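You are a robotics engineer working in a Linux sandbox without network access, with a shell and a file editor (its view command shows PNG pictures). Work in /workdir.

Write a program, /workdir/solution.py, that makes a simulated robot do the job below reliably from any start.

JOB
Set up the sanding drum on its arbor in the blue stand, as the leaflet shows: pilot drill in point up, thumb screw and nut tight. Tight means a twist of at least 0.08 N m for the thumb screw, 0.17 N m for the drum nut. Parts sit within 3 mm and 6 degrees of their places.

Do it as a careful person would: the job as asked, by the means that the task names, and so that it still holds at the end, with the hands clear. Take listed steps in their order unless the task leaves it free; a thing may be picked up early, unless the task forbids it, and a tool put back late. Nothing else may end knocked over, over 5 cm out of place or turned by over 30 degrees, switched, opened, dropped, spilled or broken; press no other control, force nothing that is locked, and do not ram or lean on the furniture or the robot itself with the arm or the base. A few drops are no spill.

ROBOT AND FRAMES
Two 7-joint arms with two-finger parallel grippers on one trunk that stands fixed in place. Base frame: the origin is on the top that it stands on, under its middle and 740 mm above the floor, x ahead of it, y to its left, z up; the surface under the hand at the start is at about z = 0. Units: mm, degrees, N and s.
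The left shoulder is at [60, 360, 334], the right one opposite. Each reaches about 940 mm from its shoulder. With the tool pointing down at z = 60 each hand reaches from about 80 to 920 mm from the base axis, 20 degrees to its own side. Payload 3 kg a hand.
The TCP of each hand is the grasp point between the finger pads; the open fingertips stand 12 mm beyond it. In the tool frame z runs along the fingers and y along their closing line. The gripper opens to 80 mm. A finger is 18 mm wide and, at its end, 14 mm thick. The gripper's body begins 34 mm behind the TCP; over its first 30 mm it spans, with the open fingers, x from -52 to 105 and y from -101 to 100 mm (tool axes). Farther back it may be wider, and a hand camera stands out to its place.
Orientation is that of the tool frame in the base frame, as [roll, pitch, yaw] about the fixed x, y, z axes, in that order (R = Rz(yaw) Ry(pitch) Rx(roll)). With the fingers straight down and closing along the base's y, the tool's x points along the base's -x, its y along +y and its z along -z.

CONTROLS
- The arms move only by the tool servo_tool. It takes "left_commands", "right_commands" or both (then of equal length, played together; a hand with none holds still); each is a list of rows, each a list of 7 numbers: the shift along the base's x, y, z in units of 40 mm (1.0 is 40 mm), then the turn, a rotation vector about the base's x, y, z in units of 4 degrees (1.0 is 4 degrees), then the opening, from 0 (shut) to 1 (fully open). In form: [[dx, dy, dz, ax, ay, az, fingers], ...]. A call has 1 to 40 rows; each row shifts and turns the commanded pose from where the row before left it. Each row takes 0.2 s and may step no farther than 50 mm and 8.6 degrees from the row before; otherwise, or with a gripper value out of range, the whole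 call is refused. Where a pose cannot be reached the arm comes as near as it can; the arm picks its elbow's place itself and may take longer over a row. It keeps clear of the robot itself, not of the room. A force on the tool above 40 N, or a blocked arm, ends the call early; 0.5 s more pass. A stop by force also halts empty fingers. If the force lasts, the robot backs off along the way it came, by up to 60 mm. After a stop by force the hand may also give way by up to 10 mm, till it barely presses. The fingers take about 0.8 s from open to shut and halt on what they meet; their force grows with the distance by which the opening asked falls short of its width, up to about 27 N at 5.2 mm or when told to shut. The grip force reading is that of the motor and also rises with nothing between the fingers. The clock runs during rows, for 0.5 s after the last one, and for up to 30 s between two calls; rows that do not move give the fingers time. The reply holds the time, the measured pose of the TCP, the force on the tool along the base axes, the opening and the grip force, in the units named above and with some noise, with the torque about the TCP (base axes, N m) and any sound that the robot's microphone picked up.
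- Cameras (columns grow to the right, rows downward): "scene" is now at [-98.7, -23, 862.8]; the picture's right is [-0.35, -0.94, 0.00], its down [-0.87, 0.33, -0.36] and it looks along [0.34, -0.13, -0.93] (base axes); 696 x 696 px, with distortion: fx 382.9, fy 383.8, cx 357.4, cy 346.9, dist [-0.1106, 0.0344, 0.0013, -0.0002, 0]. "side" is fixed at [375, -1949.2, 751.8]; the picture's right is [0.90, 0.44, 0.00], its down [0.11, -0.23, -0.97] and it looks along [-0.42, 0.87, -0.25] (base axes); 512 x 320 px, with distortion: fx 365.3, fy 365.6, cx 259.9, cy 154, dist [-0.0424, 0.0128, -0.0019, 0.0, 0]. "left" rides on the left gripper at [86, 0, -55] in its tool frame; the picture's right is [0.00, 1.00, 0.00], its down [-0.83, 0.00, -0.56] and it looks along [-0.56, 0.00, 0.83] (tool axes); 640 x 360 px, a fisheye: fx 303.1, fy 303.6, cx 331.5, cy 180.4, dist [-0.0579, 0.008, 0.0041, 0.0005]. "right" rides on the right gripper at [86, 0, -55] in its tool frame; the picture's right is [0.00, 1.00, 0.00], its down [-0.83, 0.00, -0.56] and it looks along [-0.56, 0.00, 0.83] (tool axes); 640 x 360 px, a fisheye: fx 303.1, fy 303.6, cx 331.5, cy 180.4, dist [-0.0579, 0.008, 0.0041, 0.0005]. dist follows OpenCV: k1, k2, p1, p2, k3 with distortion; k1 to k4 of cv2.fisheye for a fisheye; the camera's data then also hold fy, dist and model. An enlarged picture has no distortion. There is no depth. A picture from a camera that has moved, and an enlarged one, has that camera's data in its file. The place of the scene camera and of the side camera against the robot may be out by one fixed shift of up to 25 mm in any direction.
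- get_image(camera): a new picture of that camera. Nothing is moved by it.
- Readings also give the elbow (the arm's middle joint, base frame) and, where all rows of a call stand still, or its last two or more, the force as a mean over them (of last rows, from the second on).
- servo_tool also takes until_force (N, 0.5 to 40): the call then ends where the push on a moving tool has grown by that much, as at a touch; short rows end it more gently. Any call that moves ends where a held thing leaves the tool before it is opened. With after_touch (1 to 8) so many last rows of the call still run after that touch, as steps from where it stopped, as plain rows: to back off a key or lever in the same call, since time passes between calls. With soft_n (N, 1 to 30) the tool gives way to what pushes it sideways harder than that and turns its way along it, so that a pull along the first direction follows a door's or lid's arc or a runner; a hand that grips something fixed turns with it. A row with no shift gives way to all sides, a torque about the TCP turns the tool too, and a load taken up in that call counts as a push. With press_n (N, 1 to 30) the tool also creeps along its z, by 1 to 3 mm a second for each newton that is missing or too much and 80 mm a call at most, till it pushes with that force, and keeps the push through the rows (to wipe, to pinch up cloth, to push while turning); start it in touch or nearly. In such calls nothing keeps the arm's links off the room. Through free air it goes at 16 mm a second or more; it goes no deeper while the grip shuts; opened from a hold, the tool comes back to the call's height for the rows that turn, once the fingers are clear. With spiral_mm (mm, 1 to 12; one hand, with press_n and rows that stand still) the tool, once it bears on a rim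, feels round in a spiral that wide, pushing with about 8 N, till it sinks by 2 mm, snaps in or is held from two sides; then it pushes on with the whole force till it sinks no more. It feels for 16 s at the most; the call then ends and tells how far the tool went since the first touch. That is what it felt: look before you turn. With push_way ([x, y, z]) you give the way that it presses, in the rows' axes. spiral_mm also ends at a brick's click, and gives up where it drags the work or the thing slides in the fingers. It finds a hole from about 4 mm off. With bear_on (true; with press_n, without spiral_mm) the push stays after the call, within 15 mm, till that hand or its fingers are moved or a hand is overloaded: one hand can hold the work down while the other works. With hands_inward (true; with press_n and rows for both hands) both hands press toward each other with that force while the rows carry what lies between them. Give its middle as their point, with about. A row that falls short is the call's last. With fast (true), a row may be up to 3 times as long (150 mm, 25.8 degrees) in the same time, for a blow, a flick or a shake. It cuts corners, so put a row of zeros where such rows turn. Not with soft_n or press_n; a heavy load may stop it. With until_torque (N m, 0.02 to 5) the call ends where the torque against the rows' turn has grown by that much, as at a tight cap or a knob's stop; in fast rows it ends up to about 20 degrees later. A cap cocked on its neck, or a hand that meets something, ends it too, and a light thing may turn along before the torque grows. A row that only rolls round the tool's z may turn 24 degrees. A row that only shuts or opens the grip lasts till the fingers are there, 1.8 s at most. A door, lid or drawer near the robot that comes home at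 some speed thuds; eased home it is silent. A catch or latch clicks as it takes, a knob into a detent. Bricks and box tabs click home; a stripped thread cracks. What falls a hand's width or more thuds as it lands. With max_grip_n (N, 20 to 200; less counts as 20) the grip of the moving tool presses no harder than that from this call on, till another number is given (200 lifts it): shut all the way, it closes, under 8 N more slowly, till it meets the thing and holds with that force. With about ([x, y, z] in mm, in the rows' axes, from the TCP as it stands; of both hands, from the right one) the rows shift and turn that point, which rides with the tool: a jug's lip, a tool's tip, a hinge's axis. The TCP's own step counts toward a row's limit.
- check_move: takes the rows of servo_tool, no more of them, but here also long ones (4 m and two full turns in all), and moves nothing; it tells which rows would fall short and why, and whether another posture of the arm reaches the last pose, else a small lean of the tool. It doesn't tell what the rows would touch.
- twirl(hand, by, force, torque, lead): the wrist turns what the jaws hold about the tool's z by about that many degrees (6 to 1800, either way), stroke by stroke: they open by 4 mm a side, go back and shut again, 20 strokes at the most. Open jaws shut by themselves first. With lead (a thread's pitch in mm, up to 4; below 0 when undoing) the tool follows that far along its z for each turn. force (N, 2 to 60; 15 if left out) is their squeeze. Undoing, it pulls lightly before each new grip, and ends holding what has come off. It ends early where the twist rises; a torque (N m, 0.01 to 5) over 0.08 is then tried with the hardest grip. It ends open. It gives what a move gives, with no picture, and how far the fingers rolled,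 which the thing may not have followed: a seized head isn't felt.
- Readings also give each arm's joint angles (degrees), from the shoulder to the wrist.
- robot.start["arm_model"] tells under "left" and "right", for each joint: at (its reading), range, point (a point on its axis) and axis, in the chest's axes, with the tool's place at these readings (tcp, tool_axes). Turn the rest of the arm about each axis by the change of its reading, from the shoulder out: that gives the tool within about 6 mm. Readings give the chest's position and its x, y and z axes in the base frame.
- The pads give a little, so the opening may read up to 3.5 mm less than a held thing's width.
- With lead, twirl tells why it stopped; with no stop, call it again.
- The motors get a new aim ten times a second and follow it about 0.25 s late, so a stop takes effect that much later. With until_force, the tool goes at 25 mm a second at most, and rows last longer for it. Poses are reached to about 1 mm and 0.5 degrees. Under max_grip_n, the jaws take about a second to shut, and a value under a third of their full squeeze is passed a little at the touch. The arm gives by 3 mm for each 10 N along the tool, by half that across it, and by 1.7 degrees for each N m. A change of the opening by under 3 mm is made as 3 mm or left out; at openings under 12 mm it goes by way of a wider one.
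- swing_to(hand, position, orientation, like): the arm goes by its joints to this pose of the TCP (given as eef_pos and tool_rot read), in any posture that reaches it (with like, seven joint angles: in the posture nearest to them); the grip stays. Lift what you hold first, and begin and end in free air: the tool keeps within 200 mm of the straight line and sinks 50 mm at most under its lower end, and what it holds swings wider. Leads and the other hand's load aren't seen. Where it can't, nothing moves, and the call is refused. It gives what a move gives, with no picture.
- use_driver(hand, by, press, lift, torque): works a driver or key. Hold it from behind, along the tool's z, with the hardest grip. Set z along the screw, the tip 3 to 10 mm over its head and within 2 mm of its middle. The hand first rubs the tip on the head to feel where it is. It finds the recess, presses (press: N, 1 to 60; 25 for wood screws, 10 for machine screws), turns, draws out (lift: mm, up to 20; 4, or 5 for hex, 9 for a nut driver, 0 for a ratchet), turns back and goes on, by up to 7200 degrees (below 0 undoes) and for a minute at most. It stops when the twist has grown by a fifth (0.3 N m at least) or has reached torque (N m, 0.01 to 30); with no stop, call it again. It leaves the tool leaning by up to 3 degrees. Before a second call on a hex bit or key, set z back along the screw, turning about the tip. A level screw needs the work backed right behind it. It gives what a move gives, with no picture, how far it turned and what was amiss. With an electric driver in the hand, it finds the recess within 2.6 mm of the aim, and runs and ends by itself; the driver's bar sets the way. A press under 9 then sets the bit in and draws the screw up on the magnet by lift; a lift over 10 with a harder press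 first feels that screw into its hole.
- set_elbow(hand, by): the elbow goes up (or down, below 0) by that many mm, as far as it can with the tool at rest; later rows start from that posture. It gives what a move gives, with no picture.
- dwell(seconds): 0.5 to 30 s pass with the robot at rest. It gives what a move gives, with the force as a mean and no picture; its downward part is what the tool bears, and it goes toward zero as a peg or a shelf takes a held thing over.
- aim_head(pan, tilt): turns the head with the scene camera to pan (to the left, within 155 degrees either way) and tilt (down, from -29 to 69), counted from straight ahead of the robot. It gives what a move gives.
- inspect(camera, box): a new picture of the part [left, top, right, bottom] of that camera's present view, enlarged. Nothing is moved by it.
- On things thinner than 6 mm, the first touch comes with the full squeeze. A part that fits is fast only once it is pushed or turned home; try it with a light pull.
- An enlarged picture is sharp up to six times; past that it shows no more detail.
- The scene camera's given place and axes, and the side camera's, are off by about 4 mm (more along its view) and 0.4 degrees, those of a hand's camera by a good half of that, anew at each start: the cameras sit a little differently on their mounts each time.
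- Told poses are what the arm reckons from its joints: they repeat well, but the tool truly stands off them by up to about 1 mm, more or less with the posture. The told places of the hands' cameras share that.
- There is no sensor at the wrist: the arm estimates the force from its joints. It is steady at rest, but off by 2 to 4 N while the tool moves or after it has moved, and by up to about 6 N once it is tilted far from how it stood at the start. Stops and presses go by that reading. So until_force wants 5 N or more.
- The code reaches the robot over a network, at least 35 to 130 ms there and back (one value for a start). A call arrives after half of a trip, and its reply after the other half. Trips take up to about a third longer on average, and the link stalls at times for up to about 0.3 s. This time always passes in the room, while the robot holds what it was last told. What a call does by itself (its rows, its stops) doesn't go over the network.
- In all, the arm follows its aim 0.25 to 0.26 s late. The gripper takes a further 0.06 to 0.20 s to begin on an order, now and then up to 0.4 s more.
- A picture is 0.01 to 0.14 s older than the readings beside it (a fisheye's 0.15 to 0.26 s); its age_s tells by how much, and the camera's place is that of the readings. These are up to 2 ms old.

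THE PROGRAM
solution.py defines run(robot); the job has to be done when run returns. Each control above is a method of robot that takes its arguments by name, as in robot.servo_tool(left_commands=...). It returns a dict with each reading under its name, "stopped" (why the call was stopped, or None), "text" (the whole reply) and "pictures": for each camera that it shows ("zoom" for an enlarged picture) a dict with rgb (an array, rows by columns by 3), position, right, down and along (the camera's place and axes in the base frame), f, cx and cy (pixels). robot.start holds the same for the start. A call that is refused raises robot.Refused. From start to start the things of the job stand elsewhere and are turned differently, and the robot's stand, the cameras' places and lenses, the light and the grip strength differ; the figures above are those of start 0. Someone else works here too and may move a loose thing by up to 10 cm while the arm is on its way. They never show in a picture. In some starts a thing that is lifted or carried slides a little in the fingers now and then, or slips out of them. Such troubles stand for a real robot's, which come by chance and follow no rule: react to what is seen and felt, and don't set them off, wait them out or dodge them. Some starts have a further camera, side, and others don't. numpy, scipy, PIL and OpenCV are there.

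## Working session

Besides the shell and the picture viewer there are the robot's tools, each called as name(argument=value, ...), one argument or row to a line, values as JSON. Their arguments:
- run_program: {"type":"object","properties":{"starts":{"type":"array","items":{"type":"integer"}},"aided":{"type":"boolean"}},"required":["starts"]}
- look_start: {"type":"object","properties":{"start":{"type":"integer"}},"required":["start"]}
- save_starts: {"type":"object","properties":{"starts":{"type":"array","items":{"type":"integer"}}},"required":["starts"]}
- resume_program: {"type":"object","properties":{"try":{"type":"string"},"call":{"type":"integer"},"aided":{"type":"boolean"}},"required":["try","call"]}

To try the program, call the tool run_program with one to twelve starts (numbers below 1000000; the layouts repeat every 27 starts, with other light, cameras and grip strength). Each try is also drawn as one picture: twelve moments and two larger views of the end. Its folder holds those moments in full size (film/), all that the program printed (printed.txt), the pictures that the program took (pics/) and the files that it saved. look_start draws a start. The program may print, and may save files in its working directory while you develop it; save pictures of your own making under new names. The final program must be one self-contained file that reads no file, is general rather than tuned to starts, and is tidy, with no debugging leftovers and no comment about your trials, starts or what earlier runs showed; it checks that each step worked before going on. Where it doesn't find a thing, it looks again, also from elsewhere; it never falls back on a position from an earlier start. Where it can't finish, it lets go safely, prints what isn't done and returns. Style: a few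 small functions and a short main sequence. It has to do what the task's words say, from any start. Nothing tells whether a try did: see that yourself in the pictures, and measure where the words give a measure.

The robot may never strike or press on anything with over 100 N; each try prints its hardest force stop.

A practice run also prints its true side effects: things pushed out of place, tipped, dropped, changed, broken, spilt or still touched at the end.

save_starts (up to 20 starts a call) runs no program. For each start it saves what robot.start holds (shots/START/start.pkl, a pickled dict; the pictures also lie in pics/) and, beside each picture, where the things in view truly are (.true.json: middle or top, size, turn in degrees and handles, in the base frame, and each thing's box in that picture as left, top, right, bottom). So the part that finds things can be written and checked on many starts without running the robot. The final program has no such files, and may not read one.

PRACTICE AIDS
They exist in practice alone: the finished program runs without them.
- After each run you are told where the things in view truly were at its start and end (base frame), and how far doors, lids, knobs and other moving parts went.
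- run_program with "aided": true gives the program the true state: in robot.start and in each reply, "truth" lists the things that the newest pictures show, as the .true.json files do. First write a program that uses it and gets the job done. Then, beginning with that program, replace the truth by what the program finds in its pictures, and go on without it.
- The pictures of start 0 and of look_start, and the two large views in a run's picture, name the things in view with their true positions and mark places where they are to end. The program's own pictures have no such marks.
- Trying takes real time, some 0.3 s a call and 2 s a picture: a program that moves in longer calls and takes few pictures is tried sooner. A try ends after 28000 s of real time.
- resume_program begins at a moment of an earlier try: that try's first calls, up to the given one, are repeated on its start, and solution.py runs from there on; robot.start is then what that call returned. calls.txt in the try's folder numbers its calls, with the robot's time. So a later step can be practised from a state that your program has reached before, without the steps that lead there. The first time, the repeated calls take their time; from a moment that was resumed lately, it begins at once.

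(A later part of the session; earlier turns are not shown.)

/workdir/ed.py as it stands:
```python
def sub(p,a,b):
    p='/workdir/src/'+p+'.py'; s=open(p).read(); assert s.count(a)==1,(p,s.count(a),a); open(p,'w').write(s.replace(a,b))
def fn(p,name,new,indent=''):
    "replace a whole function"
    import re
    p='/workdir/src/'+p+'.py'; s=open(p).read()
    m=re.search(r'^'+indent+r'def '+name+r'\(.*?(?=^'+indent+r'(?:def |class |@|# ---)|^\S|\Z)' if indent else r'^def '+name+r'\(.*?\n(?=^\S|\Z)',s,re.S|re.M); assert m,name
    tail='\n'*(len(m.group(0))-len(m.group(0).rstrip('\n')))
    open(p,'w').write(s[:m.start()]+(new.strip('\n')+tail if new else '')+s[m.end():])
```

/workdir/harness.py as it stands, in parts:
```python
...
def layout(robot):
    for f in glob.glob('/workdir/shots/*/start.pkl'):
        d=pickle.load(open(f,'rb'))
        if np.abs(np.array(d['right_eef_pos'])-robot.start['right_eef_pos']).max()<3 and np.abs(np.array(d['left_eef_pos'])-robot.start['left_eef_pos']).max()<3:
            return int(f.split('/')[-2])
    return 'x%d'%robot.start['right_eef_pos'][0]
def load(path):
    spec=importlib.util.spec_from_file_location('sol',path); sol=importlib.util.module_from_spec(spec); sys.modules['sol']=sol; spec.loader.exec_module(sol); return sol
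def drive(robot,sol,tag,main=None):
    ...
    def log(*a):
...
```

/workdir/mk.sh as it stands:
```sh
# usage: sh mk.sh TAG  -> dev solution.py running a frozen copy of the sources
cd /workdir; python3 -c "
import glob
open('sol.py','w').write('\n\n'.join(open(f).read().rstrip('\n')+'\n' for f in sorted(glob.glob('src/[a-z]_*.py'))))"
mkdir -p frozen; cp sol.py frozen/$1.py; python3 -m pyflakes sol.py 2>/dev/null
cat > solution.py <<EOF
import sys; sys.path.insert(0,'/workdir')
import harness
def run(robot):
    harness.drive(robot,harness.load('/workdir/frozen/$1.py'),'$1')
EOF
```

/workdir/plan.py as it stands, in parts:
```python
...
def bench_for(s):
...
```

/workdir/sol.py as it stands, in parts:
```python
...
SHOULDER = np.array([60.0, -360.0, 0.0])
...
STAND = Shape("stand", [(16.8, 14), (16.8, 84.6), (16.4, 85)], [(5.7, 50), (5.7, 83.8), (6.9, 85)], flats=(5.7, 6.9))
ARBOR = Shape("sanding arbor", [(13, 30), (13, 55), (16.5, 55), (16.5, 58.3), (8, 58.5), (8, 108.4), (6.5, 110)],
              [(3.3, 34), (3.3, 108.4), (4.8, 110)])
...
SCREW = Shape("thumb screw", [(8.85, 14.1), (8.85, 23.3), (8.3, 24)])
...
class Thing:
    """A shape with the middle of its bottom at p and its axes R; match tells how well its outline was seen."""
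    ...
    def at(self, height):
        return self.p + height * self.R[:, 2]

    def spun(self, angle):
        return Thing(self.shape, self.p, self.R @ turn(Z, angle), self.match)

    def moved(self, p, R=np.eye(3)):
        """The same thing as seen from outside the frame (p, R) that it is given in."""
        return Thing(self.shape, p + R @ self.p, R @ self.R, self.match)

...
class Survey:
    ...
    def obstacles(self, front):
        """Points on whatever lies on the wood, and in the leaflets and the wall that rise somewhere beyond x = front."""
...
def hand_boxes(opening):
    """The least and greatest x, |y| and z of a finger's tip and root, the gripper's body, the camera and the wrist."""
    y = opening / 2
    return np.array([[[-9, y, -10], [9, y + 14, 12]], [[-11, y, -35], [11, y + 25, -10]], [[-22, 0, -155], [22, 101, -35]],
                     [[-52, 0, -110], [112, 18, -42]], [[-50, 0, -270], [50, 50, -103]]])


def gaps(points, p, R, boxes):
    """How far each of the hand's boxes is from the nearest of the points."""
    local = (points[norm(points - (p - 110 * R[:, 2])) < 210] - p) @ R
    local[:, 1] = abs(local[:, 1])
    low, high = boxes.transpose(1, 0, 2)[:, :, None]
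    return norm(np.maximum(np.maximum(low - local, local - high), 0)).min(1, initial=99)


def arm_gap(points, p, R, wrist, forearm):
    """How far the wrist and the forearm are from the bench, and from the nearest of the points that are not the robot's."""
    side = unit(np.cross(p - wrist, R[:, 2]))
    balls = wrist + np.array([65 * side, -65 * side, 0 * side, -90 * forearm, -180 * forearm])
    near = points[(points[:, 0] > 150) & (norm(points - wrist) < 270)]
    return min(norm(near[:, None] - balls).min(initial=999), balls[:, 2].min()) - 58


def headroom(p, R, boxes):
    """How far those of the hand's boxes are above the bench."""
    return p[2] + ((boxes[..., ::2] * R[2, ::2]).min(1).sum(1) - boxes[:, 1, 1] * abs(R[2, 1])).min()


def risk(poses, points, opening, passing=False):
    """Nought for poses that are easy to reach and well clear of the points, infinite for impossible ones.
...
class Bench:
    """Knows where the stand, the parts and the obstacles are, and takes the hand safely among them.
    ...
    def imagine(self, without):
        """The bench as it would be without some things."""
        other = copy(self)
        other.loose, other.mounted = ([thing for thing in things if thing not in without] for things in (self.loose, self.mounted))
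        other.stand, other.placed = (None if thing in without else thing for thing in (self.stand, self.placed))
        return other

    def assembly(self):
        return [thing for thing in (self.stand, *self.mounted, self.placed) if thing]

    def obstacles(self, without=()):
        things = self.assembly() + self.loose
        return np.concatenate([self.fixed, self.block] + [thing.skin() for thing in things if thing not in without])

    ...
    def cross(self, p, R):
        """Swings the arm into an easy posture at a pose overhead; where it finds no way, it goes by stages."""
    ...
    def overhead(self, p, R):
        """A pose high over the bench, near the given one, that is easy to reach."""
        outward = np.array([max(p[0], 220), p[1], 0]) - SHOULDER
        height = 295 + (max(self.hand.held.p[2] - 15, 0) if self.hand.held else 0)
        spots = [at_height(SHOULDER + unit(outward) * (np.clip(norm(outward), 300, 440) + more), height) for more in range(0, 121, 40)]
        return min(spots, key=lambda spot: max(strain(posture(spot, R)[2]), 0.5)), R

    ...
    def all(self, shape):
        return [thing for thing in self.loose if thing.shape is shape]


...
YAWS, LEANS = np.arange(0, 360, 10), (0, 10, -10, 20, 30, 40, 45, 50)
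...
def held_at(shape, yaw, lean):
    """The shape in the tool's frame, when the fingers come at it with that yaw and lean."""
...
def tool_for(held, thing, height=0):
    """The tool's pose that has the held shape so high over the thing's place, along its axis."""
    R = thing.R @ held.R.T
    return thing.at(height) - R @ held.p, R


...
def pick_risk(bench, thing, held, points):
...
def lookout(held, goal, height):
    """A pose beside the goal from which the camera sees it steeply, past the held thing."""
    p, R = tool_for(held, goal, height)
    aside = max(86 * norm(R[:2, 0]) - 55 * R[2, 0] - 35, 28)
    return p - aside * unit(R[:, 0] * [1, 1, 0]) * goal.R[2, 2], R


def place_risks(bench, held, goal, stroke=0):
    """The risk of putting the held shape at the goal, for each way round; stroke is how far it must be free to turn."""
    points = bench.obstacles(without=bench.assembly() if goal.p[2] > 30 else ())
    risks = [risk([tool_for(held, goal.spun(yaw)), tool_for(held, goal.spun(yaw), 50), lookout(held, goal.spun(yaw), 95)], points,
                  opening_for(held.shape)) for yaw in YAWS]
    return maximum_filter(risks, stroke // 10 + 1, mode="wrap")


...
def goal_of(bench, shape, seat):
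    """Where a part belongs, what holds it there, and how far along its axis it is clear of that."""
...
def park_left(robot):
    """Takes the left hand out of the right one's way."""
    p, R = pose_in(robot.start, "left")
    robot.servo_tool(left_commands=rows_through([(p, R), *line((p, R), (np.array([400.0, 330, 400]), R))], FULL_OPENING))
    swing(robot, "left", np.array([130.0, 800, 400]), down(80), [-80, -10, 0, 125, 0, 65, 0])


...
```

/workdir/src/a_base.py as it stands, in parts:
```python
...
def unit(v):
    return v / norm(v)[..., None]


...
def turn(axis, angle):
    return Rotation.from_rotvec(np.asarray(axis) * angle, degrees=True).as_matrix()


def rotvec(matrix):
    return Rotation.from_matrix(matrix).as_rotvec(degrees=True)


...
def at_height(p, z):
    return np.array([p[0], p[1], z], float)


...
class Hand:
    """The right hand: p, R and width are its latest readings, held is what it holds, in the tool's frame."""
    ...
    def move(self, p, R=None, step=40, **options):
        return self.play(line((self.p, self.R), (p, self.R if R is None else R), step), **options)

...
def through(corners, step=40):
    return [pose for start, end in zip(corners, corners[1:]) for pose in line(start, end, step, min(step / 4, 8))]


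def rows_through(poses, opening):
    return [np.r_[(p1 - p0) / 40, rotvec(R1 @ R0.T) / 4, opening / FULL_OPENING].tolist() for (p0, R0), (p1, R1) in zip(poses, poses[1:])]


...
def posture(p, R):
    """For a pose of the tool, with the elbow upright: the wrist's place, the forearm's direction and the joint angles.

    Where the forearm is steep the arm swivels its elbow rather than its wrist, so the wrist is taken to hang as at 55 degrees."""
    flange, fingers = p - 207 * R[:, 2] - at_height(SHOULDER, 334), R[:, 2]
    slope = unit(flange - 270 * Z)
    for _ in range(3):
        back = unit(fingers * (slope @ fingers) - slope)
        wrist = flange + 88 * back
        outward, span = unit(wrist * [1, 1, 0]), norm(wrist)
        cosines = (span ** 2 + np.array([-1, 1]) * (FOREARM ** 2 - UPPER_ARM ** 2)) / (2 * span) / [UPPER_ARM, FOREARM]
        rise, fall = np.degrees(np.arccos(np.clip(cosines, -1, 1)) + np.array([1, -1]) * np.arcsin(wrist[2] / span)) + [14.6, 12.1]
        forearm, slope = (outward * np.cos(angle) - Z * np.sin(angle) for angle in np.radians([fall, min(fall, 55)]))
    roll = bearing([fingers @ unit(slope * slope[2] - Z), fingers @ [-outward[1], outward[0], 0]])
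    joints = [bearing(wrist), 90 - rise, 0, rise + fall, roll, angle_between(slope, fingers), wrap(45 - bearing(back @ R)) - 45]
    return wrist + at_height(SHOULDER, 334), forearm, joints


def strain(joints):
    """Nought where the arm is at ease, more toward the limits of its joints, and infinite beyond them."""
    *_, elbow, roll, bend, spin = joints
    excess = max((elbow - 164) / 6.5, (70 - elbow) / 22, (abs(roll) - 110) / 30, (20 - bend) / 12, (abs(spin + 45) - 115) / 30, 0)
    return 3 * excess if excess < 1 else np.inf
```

```bash
cd /workdir && cat > /tmp/d7.py <<'EOF'
import sys; sys.path.insert(0,'/workdir')
from plan import *
for s in (7,10):
    b=bench_for(s); S=b.stand; A=Thing(ARBOR,S.at(55),S.R)
    t=b.all(SCREW)[0]
    later=b.imagine(without=[o for o in b.loose if o is not t]); later.mounted=[A]
    g=goal_of(later,SCREW,34)[0]
    print(s,'screw',t.p,'goal',g.p)
    P=later.obstacles([t])
    for lean in LEANS:
        h0=held_at(SCREW,0,lean)
        pr=place_risks(later.imagine(without=[t]),h0,g,0)
        pk=[pick_risk(later,t,held_at(SCREW,y,lean),P) for y in YAWS]
        print(lean,'place',[(int(y),round(r,1)) for y,r in zip(YAWS,pr) if r<99],'pick n',sum(np.array(pk)<99),round(min(pk),1))
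    for lean in (0,20,30,45):
      h0=held_at(SCREW,0,lean)
      for y in range(0,360,20):
        gg=g.spun(y); out=[]
        for p,R in [tool_for(h0,gg),tool_for(h0,gg,50),lookout(h0,gg,95)]:
            w,f,j=posture(p,R); B=hand_boxes(29); PP=later.obstacles(without=later.assembly())
            gp=gaps(PP,p,R,B)+[8,8,0,0,0]
            out.append((round(strain(j),1),round(min(gp)),round(headroom(p,R,B[2:])+5),round(arm_gap(PP,p,R,w,f)),np.round(j[3:]).astype(int).tolist()))
        if out[0][2]>8 and s==7: print('  ',lean,y,out)
EOF
python3 /tmp/d7.py 2>&1 | cut -c1-260
```

```text
7 screw [205. -40.  22.] goal [ 255. -188.   97.]
0 place [] pick n 29 4.8
10 place [] pick n 28 4.7
-10 place [] pick n 23 4.7
20 place [(120, np.float64(6.1)), (130, np.float64(4.1))] pick n 23 4.8
30 place [(120, np.float64(3.6)), (130, np.float64(1.7))] pick n 20 4.7
40 place [(110, np.float64(5.1)), (120, np.float64(2.2)), (130, np.float64(0.8)), (140, np.float64(2.8))] pick n 13 4.7
45 place [(110, np.float64(4.7)), (120, np.float64(1.6)), (130, np.float64(0.3)), (140, np.float64(2.5))] pick n 13 4.7
50 place [(110, np.float64(4.3)), (120, np.float64(1.0)), (130, np.float64(0.0)), (140, np.float64(2.1))] pick n 7 4.7
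   0 0 [(inf, 18, 50, 78, [171, 71, 103, 33]), (np.float64(1.8), 18, 50, 84, [168, 59, 110, 29]), (0, 18, 50, 89, [164, 51, 114, 26])]
   0 20 [(inf, 17, 38, 78, [171, 71, 103, 13]), (np.float64(1.8), 17, 38, 84, [168, 59, 110, 9]), (0, 17, 38, 89, [164, 51, 114, 6])]
   0 40 [(inf, 28, 20, 78, [171, 71, 103, -7]), (np.float64(1.8), 28, 20, 84, [168, 59, 110, -11]), (0, 28, 20, 89, [164, 51, 114, -14])]
   0 320 [(inf, 28, 20, 78, [171, 71, 103, 73]), (np.float64(1.8), 28, 20, 84, [168, 59, 110, 69]), (0, 28, 20, 89, [164, 51, 114, 66])]
   0 340 [(inf, 17, 38, 78, [171, 71, 103, 53]), (np.float64(1.8), 17, 38, 84, [168, 59, 110, 49]), (0, 17, 38, 89, [164, 51, 114, 46])]
   20 120 [(np.float64(1.4), 47, 11, 119, [167, 58, 99, -89]), (np.float64(0.0), 34, 11, 125, [164, 49, 104, -93]), (0, 36, 11, 131, [160, 41, 107, -96])]
   20 140 [(inf, 57, 22, 135, [172, 60, 91, -107]), (np.float64(2.2), 46, 22, 141, [169, 50, 97, -111]), (np.float64(0.4), 38, 22, 147, [165, 42, 101, -115])]
   20 160 [(inf, 33, 12, 143, [176, 64, 85, -126]), (inf, 27, 12, 150, [173, 53, 92, -130]), (np.float64(2.5), 22, 12, 156, [169, 45, 96, -134])]
   20 180 [(inf, 18, 13, 144, [180, 70, 80, -145]), (inf, 18, 13, 151, [178, 57, 88, -149]), (inf, 18, 13, 157, [173, 48, 93, -153])]
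   20 200 [(inf, 0, 12, 138, [183, 76, 77, -165]), (inf, 4, 12, 145, [180, 61, 87, -169]), (inf, 9, 12, 151, [176, 51, 92, -173])]
   20 220 [(inf, 0, 22, 126, [184, 82, 77, -186]), (inf, 2, 22, 132, [182, 65, 89, -189]), (inf, 12, 22, 139, [177, 54, 95, -193])]
   20 240 [(inf, 0, 11, 109, [183, 86, 81, -206]), (inf, 13, 11, 114, [181, 66, 94, -209]), (inf, 26, 11, 120, [176, 56, 100, -213])]
   30 120 [(np.float64(0.2), 55, 15, 137, [164, 53, 97, -89]), (0, 46, 15, 137, [162, 44, 101, -92]), (0, 53, 15, 143, [159, 36, 104, -96])]
   30 140 [(inf, 66, 34, 159, [171, 55, 86, -105]), (np.float64(2.2), 52, 34, 166, [169, 46, 91, -109]), (np.float64(0.7), 42, 34, 172, [165, 38, 95, -113])]
   30 160 [(inf, 42, 26, 169, [178, 61, 76, -122]), (inf, 32, 26, 176, [176, 51, 82, -127]), (inf, 25, 26, 183, [172, 43, 87, -131])]
   30 180 [(inf, 18, 28, 169, [184, 71, 66, -141]), (inf, 18, 28, 176, [182, 58, 76, -146]), (inf, 18, 28, 183, [178, 48, 81, -150])]
   30 200 [(inf, 0, 26, 160, [188, 84, 60, -163]), (inf, 0, 26, 167, [186, 66, 73, -167]), (inf, 4, 26, 174, [182, 54, 80, -171])]
   30 220 [(inf, 0, 34, 147, [189, 97, 57, -186]), (inf, 0, 34, 150, [188, 72, 75, -188]), (inf, 1, 34, 157, [184, 59, 84, -192])]
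   30 240 [(inf, 0, 15, 126, [188, 105, 62, -209]), (inf, 0, 15, 126, [187, 74, 83, -209]), (inf, 8, 15, 133, [183, 60, 92, -213])]
   45 120 [(0, 46, 20, 126, [160, 44, 94, -87]), (0, 58, 20, 119, [159, 36, 97, -91]), (0, 64, 20, 116, [157, 29, 100, -95])]
   45 140 [(np.float64(2.5), 78, 46, 180, [169, 47, 79, -100]), (np.float64(2.0), 59, 46, 173, [168, 39, 83, -105]), (np.float64(0.9), 49, 46, 166, [166, 32, 86, -109])]
   45 160 [(inf, 55, 51, 199, [179, 55, 63, -114]), (inf, 39, 51, 207, [178, 46, 69, -119]), (inf, 28, 51, 213, [175, 38, 74, -124])]
   45 180 [(inf, 20, 55, 193, [187, 70, 46, -130]), (inf, 18, 55, 201, [187, 58, 56, -137]), (inf, 18, 55, 209, [184, 48, 63, -143])]
   45 200 [(inf, 0, 51, 185, [190, 99, 30, -158]), (inf, 0, 51, 186, [193, 77, 46, -159]), (inf, 0, 51, 194, [191, 62, 58, -165])]
   45 220 [(inf, 0, 46, 194, [191, 130, 29, -203]), (inf, 0, 46, 171, [195, 101, 42, -188]), (inf, 0, 46, 173, [194, 73, 61, -189])]
   45 240 [(inf, 0, 20, 181, [192, 140, 40, 124]), (inf, 0, 20, 147, [194, 111, 51, -213]), (inf, 0, 20, 144, [192, 74, 76, -212])]
10 screw [205.  60.  22.] goal [255. -88.  97.]
0 place [] pick n 28 4.8
10 place [] pick n 30 4.7
-10 place [] pick n 28 4.7
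20 place [(120, np.float64(6.7))] pick n 30 4.8
30 place [(120, np.float64(4.0)), (130, np.float64(2.1))] pick n 22 4.7
40 place [(110, np.float64(5.1)), (120, np.float64(2.2)), (130, np.float64(0.9)), (140, np.float64(2.8))] pick n 16 4.7
45 place [(110, np.float64(4.7)), (120, np.float64(1.6)), (130, np.float64(0.3)), (140, np.float64(2.5))] pick n 16 4.7
50 place [(110, np.float64(4.3)), (120, np.float64(1.0)), (130, np.float64(0.0)), (140, np.float64(2.1))] pick n 8 4.7
```

```bash
cd /workdir && cat harness.py && cat kin.py | head -60
```

```text
"dev only: runs sol.py with logging to /workdir/logs/<id>.txt and views to .pkl"
import sys,time,pickle,os,traceback,glob,importlib.util
import numpy as np,cv2
np.set_printoptions(precision=2,suppress=True,linewidth=250)
def layout(robot):
    for f in glob.glob('/workdir/shots/*/start.pkl'):
        d=pickle.load(open(f,'rb'))
        if np.abs(np.array(d['right_eef_pos'])-robot.start['right_eef_pos']).max()<3 and np.abs(np.array(d['left_eef_pos'])-robot.start['left_eef_pos']).max()<3:
            return int(f.split('/')[-2])
    return 'x%d'%robot.start['right_eef_pos'][0]
def load(path):
    spec=importlib.util.spec_from_file_location('sol',path); sol=importlib.util.module_from_spec(spec); sys.modules['sol']=sol; spec.loader.exec_module(sol); return sol
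def drive(robot,sol,tag,main=None):
    os.makedirs('/workdir/logs',exist_ok=True)
    base=f'/workdir/logs/{tag}_{layout(robot)}'
    while os.path.exists(base+'.txt'): base+='b'
    out=open(base+'.txt','w',buffering=1); pk=open(base+'.pkl','wb'); S=dict(t=0,n=0,truth=[],calls=0,reply=None); t0=time.time()
    class R:
        def __getattr__(s,k):
            f=getattr(robot,k)
            if k in('start','Refused'): return f
            def g(**kw):
                S['calls']+=1; r=f(**kw)
                if r.get('truth'): S['truth']=r['truth']
                return r
            return g
    def fmt(x):
        if isinstance(x,sol.Thing):
            c=x.at(x.shape.height/2); s=f"<{x.shape.name.split()[-1]} {x.p.round(1)} t{x.tilt:.1f} m{x.match:.2f}"
            T=[t for t in S['truth'] if t['name']==x.shape.name or x.shape.name in('spindle','side hole') and t['name']=='sanding arbor']
            if x.shape.name=='pilot drill': c=x.at(55)
            if x.shape.name=='side hole': c=x.p+[0,0,13]
            if T:
                t=min(T,key=lambda t:np.linalg.norm(c-t['centre'])); s+=f" err{(c-t['centre']).round(1)} T(t{t['tilt']} y{t['yaw']:.0f})"
            return s+'>'
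        if isinstance(x,sol.Hand):
            T=[t for t in S['truth'] if x.held and t['name']==x.held.shape.name]
            if not T: return '-'
            t=min(T,key=lambda t:np.linalg.norm(x.p-t['centre'])); return f"TRUE{((t['centre']-x.p)@x.R).round(1)}"
        if isinstance(x,(float,np.floating)): return f'{x:.2f}'
        if isinstance(x,(list,tuple)): return '['+' '.join(fmt(y) for y in x)+']'
        return str(x)
    def log(*a):
        if a[0]=='reply': S['t']=a[1]['t']; S['reply']=a[1]; return
        if a[0]=='view':
            v=a[1]; v.n=S['n']; S['n']+=1
            pickle.dump(('view',dict(v.__dict__,rgb=cv2.imencode('.jpg',v.rgb[...,::-1],[1,97])[1],truth=S['truth'],p=S['reply']['right_eef_pos'])),pk); pk.flush(); return
        if a[0] in('stopped','short','slid'): a=a+('F',np.array(S['reply']['right_wrist_force']),'M',np.array(S['reply']['right_ft_torque']))
        if a[0]=='short' and len(a)>6: a=a+(S['reply']['right_joint angles'],)
        out.write(f"{S['t']:.0f}s c{S['calls']} v{S['n']-1} "+' '.join(fmt(x) for x in a)+'\n')
        th=[(x.shape.name,x.p,x.R) for x in a if isinstance(x,sol.Thing)]
        if th: pickle.dump(('things',a[0],S['n']-1,th),pk); pk.flush()
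    checkpoint(sol,S,base); sol.log=log; sol.print=lambda *a:(log('PRINT',*a),print(*a))
    try: (main or sol.run)(R())
    except BaseException: out.write(traceback.format_exc()); print(traceback.format_exc()[-300:])
    if S['truth']: log('FINAL',[f"{t['name'].split()[-1]}{t['centre']}" for t in S['truth'] if t['name'].split()[-1] in 'arbor drill screw washer ring sleeve nut'.split()])
    log('END real',round(time.time()-t0),'cpu',round(time.process_time())); print(base)
def checkpoint(sol,S,base):
    "wrap the steps so that the bench is pickled before each"
    def wrap(name):
        f=getattr(sol,name)
        def g(bench,*a,**k):
            r,bench.hand.robot,l,bench.lanes=bench.hand.robot,None,bench.lanes,None; bench.latest=[]
            pickle.dump(bench,open(f"{base}_c{S['calls']}.state",'wb')); bench.hand.robot,bench.lanes=r,l
            sol.log('STEP',name,*[getattr(x,'name',x) for x in a if not callable(x)]); return f(bench,*a,**k)
        setattr(sol,name,g)
    for n in ('mount','clear_the_stand'): wrap(n)
def restore(robot,sol,path):
    class U(pickle.Unpickler):
        pass
    bench=pickle.load(open(path,'rb')); bench.hand.robot=robot
    shapes={s.name:s for s in vars(sol).values() if isinstance(s,sol.Shape)}
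    for t in bench.loose+bench.mounted+bench.decoys+[bench.stand]: t.shape=sol.DRILL if t in bench.loose and t.shape.name=='pilot drill' else shapes[t.shape.name]
    bench.lanes=sol.cycle([(320,-675),(390,-585),(360,-625)]); bench.hand.origin=None
    bench.hand.note(robot.dwell(seconds=0.5)); return bench
import numpy as np
from scipy.spatial.transform import Rotation as Ro
def skew(a): return np.array([[0,-a[2],a[1]],[a[2],0,-a[0]],[-a[1],a[0],0]])
class Arm:
    def __init__(s,start,h):
        m=start['arm_model'][h]; c=np.array(start['chest position']); s.h=h
        s.at=np.array(m['at']); s.lim=np.array(m['range']); s.pt=np.array(m['point'])+c
        s.ax=np.array(m['axis']); s.ax/=np.linalg.norm(s.ax,axis=1)[:,None]
        s.tcp=np.array(m['tcp'])+c; s.R=Ro.from_matrix(np.array(m['tool_axes']).T).as_matrix()
        s.K=np.array([skew(a) for a in s.ax]); s.K2=s.K@s.K
    def fk(s,q):
        q=np.atleast_2d(q); n=len(q); t=np.radians(q-s.at)
        R=np.tile(np.eye(3),(n,1,1)); p=np.zeros((n,3)); P=[];A=[]
        for j in range(7):
            P.append(R@s.pt[j]+p); A.append(R@s.ax[j])
            Rj=np.eye(3)+np.sin(t[:,j,None,None])*s.K[j]+(1-np.cos(t[:,j,None,None]))*s.K2[j]
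            R=R@Rj; p=P[-1]-R@s.pt[j]
        return R@s.tcp+p,R@s.R,np.stack(P,1),np.stack(A,1)
    def ik(s,p,R,q,it=60,margin=3):
        q=np.array(q,float)
        for i in range(it):
            pe,Re,P,A=s.fk(q)
            e=np.hstack([(p-pe)/300,Ro.from_matrix(R@Re.transpose(0,2,1)).as_rotvec()])
            J=np.concatenate([np.cross(A,pe[:,None]-P)/300,A],2).transpose(0,2,1)
            for k in range(2):
                dq=(J.transpose(0,2,1)@np.linalg.solve(J@J.transpose(0,2,1)+1e-3*np.eye(6),e[...,None]))[...,0]
                stuck=((q<=s.lim[:,0]+margin)&(dq<0))|((q>=s.lim[:,1]-margin)&(dq>0))
                J=J*~stuck[:,None,:]
            dq=np.degrees(dq); dq/=np.maximum(1,np.abs(dq).max(1,keepdims=True)/25)
            q=np.clip(q+dq,s.lim[:,0]+margin,s.lim[:,1]-margin)
        return q,np.linalg.norm(e,axis=1)<0.003
```

```bash
cd /workdir && sh mk.sh x1 && cat > solution.py <<'EOF'
import sys; sys.path.insert(0,'/workdir')
import harness, numpy as np
def run(robot):
    sol=harness.load('/workdir/frozen/x1.py')
    def main(r):
        g=vars(sol); g.update(robot=r, L=harness.layout(robot))
        exec('''
park_left(robot)
hand=Hand(robot); bench=Bench(hand)
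S=np.array([255.,{7:-185,10:-85}[L],0]); bench.stand=Thing(STAND,S,turn(Z,-90)); bench.mounted=[Thing(ARBOR,S+55*Z,bench.stand.R)]
goal=goal_of(bench,SCREW,42)[0]; goal=goal.moved(np.array([0,-5,0.])); held=held_at(SCREW,0,0)
hand.opening=20
hand.move(np.array([400, hand.p[1], 380]))
p,R=lookout(held,goal,26)
bench.cross(*bench.overhead(p,R))
def J(): return np.round(robot.dwell(seconds=0.5)['right_joint angles'])
log('over',hand.p,J())
tp,tR=tool_for(held,goal)
hand.move(tp+[0,-20,110],tR); log('above',hand.p-tp,J(),np.round(posture(hand.p,hand.R)[2]))
for dy in (-20,0):
  for a in (0,30,-30):
    q,Q=tool_for(held,goal.spun(a)); q=q+[0,dy,0]
    c=robot.check_move(right_commands=rows_through([(hand.p,hand.R),(hand.p,Q),(q,Q)],20)); log('check',dy,a,c['text'][:400])
log(hand.move(tp+[0,-20,0],tR,step=10,until_force=10)); log('down',hand.p-tp,J(),np.round(posture(hand.p,hand.R)[2]))
log(hand.move(tp,tR,step=10,until_force=10)); log('in',hand.p-tp,J(),np.round(posture(hand.p,hand.R)[2]))
for a in (30,-30,0):
    q,Q=tool_for(held,goal.spun(a)); log(hand.move(q,Q)); log('roll',a,hand.p-q,rotvec(Q@hand.R.T),J())
''',g)
    harness.drive(robot,sol,'x1',main)
EOF
```

```text
(no output)
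```

run_program(
  starts=[7,10],
  aided=true,
)

```text
start 7: the program ran to its end; ended at 37 s after 25 calls; force stops 0; side effects: none; picture: runs/039_start7/film.png
truly, at the start (base frame, mm): sanding arbor middle [331.0, -81.0, 55.0], turned 160.0 degrees; pilot drill middle [205.0, 10.0, 59.0], turned 90.0 degrees; wide washer middle [301.0, 96.0, 8.0], turned 82.0 degrees; rubber ring middle [287.0, -266.0, 6.0], turned -37.0 degrees; rubber ring middle [269.0, -359.0, 6.0], turned -89.0 degrees; rubber ring middle [197.0, -346.0, 6.0], turned 131.0 degrees; sanding sleeve middle [389.0, -437.0, 18.0], turned 27.0 degrees; brass washer middle [137.0, 65.0, 2.0], turned 157.0 degrees; thumb screw middle [205.0, -40.0, 34.0], turned 90.0 degrees; drum nut middle [318.0, -361.0, 6.0], turned 174.0 degrees; leaflet middle [540.0, -178.0, 133.0], turned -90.0 degrees; spur plate middle [342.0, 240.0, 14.0], turned -90.0 degrees
truly, at the end (base frame, mm): sanding arbor middle [331.0, -81.0, 55.0], turned 160.0 degrees; pilot drill middle [205.0, 10.0, 59.0], turned 90.0 degrees; wide washer middle [301.0, 96.0, 8.0], turned 82.0 degrees; rubber ring middle [287.0, -266.0, 6.0], turned -37.0 degrees; rubber ring middle [269.0, -359.0, 6.0], turned -89.0 degrees; rubber ring middle [197.0, -346.0, 6.0], turned 131.0 degrees; sanding sleeve middle [389.0, -437.0, 18.0], turned 27.0 degrees; brass washer middle [137.0, 65.0, 2.0], turned 157.0 degrees; thumb screw middle [205.0, -40.0, 34.0], turned 90.0 degrees; drum nut middle [318.0, -361.0, 6.0], turned 174.0 degrees; leaflet middle [540.0, -178.0, 133.0], turned -90.0 degrees; pin link middle [165.0, 710.0, 29.0], turned -90.0 degrees; bush link middle [255.0, 710.0, 17.0],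 turned -90.0 degrees; chain roller middle [150.0, 571.0, 13.0], turned 90.0 degrees
<string>:9: UserWarning: Gimbal lock detected. Setting third angle to zero since it is not possible to uniquely determine all angles.
/workdir/logs/x1_7

start 10: the program ran to its end; ended at 38 s after 25 calls; force stops 0; side effects: none; picture: runs/039_start10/film.png
truly, at the start (base frame, mm): sanding arbor middle [118.0, 80.0, 55.0], turned -55.0 degrees; pilot drill middle [205.0, 110.0, 59.0], turned 90.0 degrees; wide washer middle [354.0, 131.0, 12.0], turned 94.0 degrees; rubber ring middle [348.0, -206.0, 6.0], turned -48.0 degrees; rubber ring middle [347.0, -88.0, 6.0], turned -13.0 degrees; rubber ring middle [67.0, -89.0, 6.0], turned 33.0 degrees; sanding sleeve middle [63.0, -178.0, 18.0], turned -176.0 degrees; brass washer middle [329.0, 0.0, 2.0], turned 115.0 degrees; thumb screw middle [205.0, 60.0, 34.0], turned 90.0 degrees; drum nut middle [157.0, -90.0, 6.0], turned 21.0 degrees; leaflet middle [542.0, -16.0, 133.0], turned -91.0 degrees; spur plate middle [342.0, 340.0, 14.0], turned -90.0 degrees; leaflet middle [539.0, 575.0, 133.0], turned -90.0 degrees
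truly, at the end (base frame, mm): sanding arbor middle [118.0, 80.0, 55.0], turned -55.0 degrees; pilot drill middle [205.0, 110.0, 59.0], turned 90.0 degrees; wide washer middle [354.0, 131.0, 12.0], turned 94.0 degrees; rubber ring middle [348.0, -206.0, 6.0], turned -48.0 degrees; rubber ring middle [347.0, -88.0, 6.0], turned -13.0 degrees; rubber ring middle [67.0, -89.0, 6.0], turned 33.0 degrees; sanding sleeve middle [63.0, -178.0, 18.0], turned -176.0 degrees; brass washer middle [329.0, 0.0, 2.0], turned 115.0 degrees; thumb screw middle [205.0, 60.0, 34.0], turned 90.0 degrees; drum nut middle [157.0, -90.0, 6.0], turned 21.0 degrees; leaflet middle [542.0, -16.0, 133.0], turned -91.0 degrees; pin link middle [165.0, 810.0, 29.0], turned -90.0 degrees; chain roller middle [150.0, 671.0, 13.0], turned 90.0 degrees; bush link middle [255.0, 810.0, 17.0], turned -90.0 degrees; chain roller middle [150.0, 607.0, 13.0], turned 90.0 degrees; bush link middle [340.0, 810.0, 17.0], turned -90.0 degrees
<string>:9: UserWarning: Gimbal lock detected. Setting third angle to zero since it is not possible to uniquely determine all angles.
/workdir/logs/x1_10
```

```bash
cd /workdir && cut -c1-330 logs/x1_7.txt logs/x1_10.txt
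```

```text
12s c7 v-1 over [ 387.4 -167.3  294.5] [ -4. -11.   1. 161.  88.  92.  30.]
17s c9 v-1 above [  0.5 -21.1 110.4] [-99. -24.  80. 174.  73. 115.   2.] [-30.  -6.   0. 180.  64. 107.  31.]
17s c10 v-1 check -20 0 every row is in reach
17s c11 v-1 check -20 30 every row is in reach
17s c12 v-1 check -20 -30 every row is in reach
17s c13 v-1 check 0 0 every row is in reach
17s c14 v-1 check 0 30 every row is in reach
17s c15 v-1 check 0 -30 every row is in reach
24s c16 v-1 None
24s c17 v-1 down [  0.  -18.8   0.3] [-141.  -46.  133.  161.   82.  121.  -18.] [-30.  32.   0. 170.  65. 107.  31.]
27s c18 v-1 None
27s c19 v-1 in [-0.2 -0.4  0.1] [-138.  -44.  134.  163.   86.  119.  -16.] [-24.  32.   0. 171.  69. 103.  33.]
30s c20 v-1 None
30s c21 v-1 roll 30 [ 0.3 -0.2 -0.1] [-0.   0.  -0.1] [-139.  -43.  135.  163.   86.  119.  -46.]
33s c22 v-1 None
33s c23 v-1 roll -30 [ 0.1 -0.5  0.2] [0.05 0.1  0.09] [-138.  -44.  134.  163.   87.  121.   14.]
36s c24 v-1 None
36s c25 v-1 roll 0 [ 0.   0.1 -0.4] [0.02 0.1  0.1 ] [-138.  -44.  135.  163.   87.  120.  -17.]
36s c25 v-1 FINAL [arbor[331.0, -81.0, 55.0] drill[205.0, 10.0, 59.0] washer[301.0, 96.0, 8.0] ring[287.0, -266.0, 6.0] ring[269.0, -359.0, 6.0] ring[197.0, -346.0, 6.0] sleeve[389.0, -437.0, 18.0] washer[137.0, 65.0, 2.0] screw[205.0, -40.0, 34.0] nut[318.0, -361.0, 6.0]]
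36s c25 v-1 END real 44 cpu 0
12s c7 v-1 over [342.9 -49.3 294.6] [ 22. -15.   2. 165. 110.  79.  29.]
15s c9 v-1 above [ 40.3  21.7 151.1] [ 32. -15. -18. 174. 102.  81.  19.] [ 16. -15.   0. 177. 103.  81.  34.]
15s c10 v-1 check -20 0 every row is in reach
15s c11 v-1 check -20 30 every row is in reach
15s c12 v-1 check -20 -30 every row is in reach
15s c13 v-1 check 0 0 every row is in reach
15s c14 v-1 check 0 30 every row is in reach
15s c15 v-1 check 0 -30 every row is in reach
25s c16 v-1 None
25s c17 v-1 down [ -0.9 -21.1  -1.4] [ 28.  30. -20. 165.  98. 102. -12.] [  5.  35.   0. 173.  94.  87.  35.]
28s c18 v-1 None
28s c19 v-1 in [0.2 0.3 0.5] [ 30.  29. -17. 166. 103. 101. -11.] [ 13.  34.   0. 172. 101.  82.  34.]
30s c20 v-1 None
30s c21 v-1 roll 30 [0.2 0.1 0.4] [-0.   0.1  0. ] [ 32.  29. -19. 165. 103. 102. -41.]
34s c22 v-1 None
34s c23 v-1 roll -30 [ 0.5 -0.1  0. ] [ 0.1  -0.1   0.07] [ 30.  29. -17. 165. 103. 101.  19.]
37s c24 v-1 None
37s c25 v-1 roll 0 [0.5 0.  0.2] [-0. -0.  0.] [ 30.  29. -17. 165. 103. 101. -11.]
37s c25 v-1 FINAL [arbor[118.0, 80.0, 55.0] drill[205.0, 110.0, 59.0] washer[354.0, 131.0, 12.0] ring[348.0, -206.0, 6.0] ring[347.0, -88.0, 6.0] ring[67.0, -89.0, 6.0] sleeve[63.0, -178.0, 18.0] washer[329.0, 0.0, 2.0] screw[205.0, 60.0, 34.0] nut[157.0, -90.0, 6.0]]
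37s c25 v-1 END real 43 cpu 1
```

```bash
cd /workdir && python3 - <<'EOF'
from ed import *
sub('a_base','''    Where the forearm is steep the arm swivels its elbow rather than its wrist, so the wrist is taken to hang as at 55 degrees."""
    flange, fingers = p - 207 * R[:, 2] - at_height(SHOULDER, 334), R[:, 2]
    slope = unit(flange - 270 * Z)''','''    Where both forearm and fingers are steep the arm swivels its elbow, and the wrist hangs as if the forearm were less steep."""
    flange, fingers = p - 207 * R[:, 2] - at_height(SHOULDER, 334), R[:, 2]
    slope, steepest = unit(flange - 270 * Z), np.interp(-fingers[2], (0.2, 0.6), (125, 55))''')
sub('a_base','min(fall, 55)','min(fall, steepest)')
EOF
sh mk.sh x1; cat > /tmp/d7.py <<'EOF'
import sys; sys.path.insert(0,'/workdir')
from plan import *
for s in (7,10,11,0):
    b=bench_for(s); S=b.stand; A=Thing(ARBOR,S.at(55),S.R)
    t=b.all(SCREW)[0]
    later=b.imagine(without=[o for o in b.loose if o is not t]); later.mounted=[A]
    g=goal_of(later,SCREW,34)[0]
    print(s,'screw',t.p,'goal',g.p)
    h0=held_at(SCREW,0,0); later.hand.held=h0
    pr=place_risks(later.imagine(without=[t]),h0,g,0); print([(int(y),float(round(r,1))) for y,r in zip(YAWS,pr) if r<99])
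    print(np.round(posture(*tool_for(h0,g))[2]))
    lo=lookout(h0,g,26); ov=later.overhead(*lo); P=later.obstacles()
    print(lo[0],ov[0]); 
    for way in ([ov,lo],[ov,(at_height(lo[0],ov[0][2]),lo[1]),lo]):
        print([round(posture(*q)[2][3]) for q in through(way)],risk(through(way),P,18))
EOF
python3 /tmp/d7.py 2>&1 | cut -c1-260
```

```text
7 screw [205. -40.  22.] goal [ 255. -188.   97.]
[(0, 4.1), (10, 4.8), (20, 4.5), (30, 3.2), (40, 3.3), (50, 6.6), (130, 6.6), (310, 6.6), (320, 3.3), (330, 3.2), (340, 4.4), (350, 4.8)]
[-16.  27.   0. 164. 106.  87. -10.]
[ 255.  -240.6   97. ] [ 384.07 -161.57  306.6 ]
[164, 166, 167, 167, 167, 165, 163] 2.5667196862972164
[167, 172, 177, 180, 179, 178, 175, 172, 168, 163] inf
10 screw [205.  60.  22.] goal [255. -88.  97.]
[(0, 2.6), (10, 3.4), (20, 3.1), (30, 1.8), (40, 2.3), (50, 5.5), (130, 5.5), (310, 5.5), (320, 2.3), (330, 1.7), (340, 3.0), (350, 3.3)]
[ 10.  28.   0. 165.  80.  92. -11.]
[ 255.  -140.6   97. ] [339.02 -46.07 306.6 ]
[168, 169, 170, 170, 169, 168, 165] 5.264426996400006
[171, 176, 181, 186, 185, 182, 178, 174, 170, 165] inf
11 screw [ 255. -240.   22.] goal [ 305. -388.   97.]
[(0, 0.0), (10, 0.0), (20, 0.0), (30, 0.0), (40, 1.6), (50, 4.8), (130, 4.8), (310, 4.8), (320, 1.6), (330, 0.0), (340, 0.0), (350, 0.0)]
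[-48.  32.   0. 143.  43.  94.   4.]
[ 305.  -440.6   97. ] [ 344.98 -453.75  306.6 ]
[142, 143, 143, 142, 141, 140] 0
[144, 147, 148, 147, 146, 144, 142, 140] 0
0 screw [305.  10.  22.] goal [ 355. -138.   97.]
[(0, 0.0), (10, 0.0), (20, 0.0), (30, 0.0), (40, 1.6), (50, 4.8), (130, 4.8), (310, 4.8), (320, 1.6), (330, 0.0), (340, 0.0), (350, 0.0)]
[ -2.  29.   0. 153.  92.  90.  -0.]
[ 355.  -190.6   97. ] [ 389.69 -170.68  306.6 ]
[161, 161, 159, 158, 155, 153] 0
[167, 166, 164, 162, 159, 156, 153] 1.191754987842553
```

```bash
cd /workdir && (python3 plan.py 0 1 2 3 4 5 6 7 8 > /tmp/p1.txt & python3 plan.py 9 10 11 12 13 14 15 16 > /tmp/p2.txt; wait); cat /tmp/p1.txt /tmp/p2.txt
```

```text
0 [ 355. -135.] arb 0/0; drill 0/0; ring 13/40[-59 -83]>10/20; screw 5/0 8
1 [305. -85.] arb 0/0; drill 0/0; ring 15/40[-119 -115]>9/30; screw 6/0 7
2 [ 355. -135.] arb 1/0; drill 0/0; screw 5/0 7
3 [ 355. -335.] arb 8/30; drill 4/10; ring 16/40[-141   37]>15/40; screw 9/10 8
4 [305. -85.] arb 0/0; drill 0/0; ring 16/45[ -79 -109]>8/20; washer --[-4 44]>15/40; screw 9/10; nut --[80  6]>9/10 13
5 [ 355. -135.] arb 0/0; drill 0/0; screw 6/0 6
6 [ 355. -335.] arb 8/30; drill 4/10; ring 16/45[-275 -172]>19/45; sleeve 14/45[-122   48]>16/40; screw 9/10 10
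7 [ 255. -185.] arb 6/20; drill 6/20; ring 17/45[ -58 -161]>21/45; washer 13/30[-118  250]>2/0; screw 10/0 8
8 [355. -85.] arb 7/0; drill 0/0; screw 7/10 6
9 [305. -85.] arb 0/0; drill 0/0; ring 16/45[-52 -85]>10/20; screw 8/10 7
10 [255. -85.] arb 2/0; drill 1/0; ring --[-188   -4]>17/40; sleeve --[-192  -93]>14/50; screw 8/0; nut --[-98  -5]>6/10 12
11 [ 305. -385.] arb 8/30; drill 8/30; screw 15/40 6
12 [305. -85.] arb 0/0; drill 0/0; screw 5/0 6
13 [ 355. -335.] arb 6/10; drill 4/10; ring --[-106   69]>--; screw 11/10 7
14 [305. -85.] arb 0/0; drill 0/0; ring 19/50[-133 -209]>24/50; screw 6/0; nut 17/40[-127 -135]>14/40 13
15 [ 355. -135.] arb 0/0; drill 0/0; screw 7/10; nut 14/20[-42  78]>5/0 8
16 [355. -85.] arb 0/0; drill 0/0; screw 6/0 7
```

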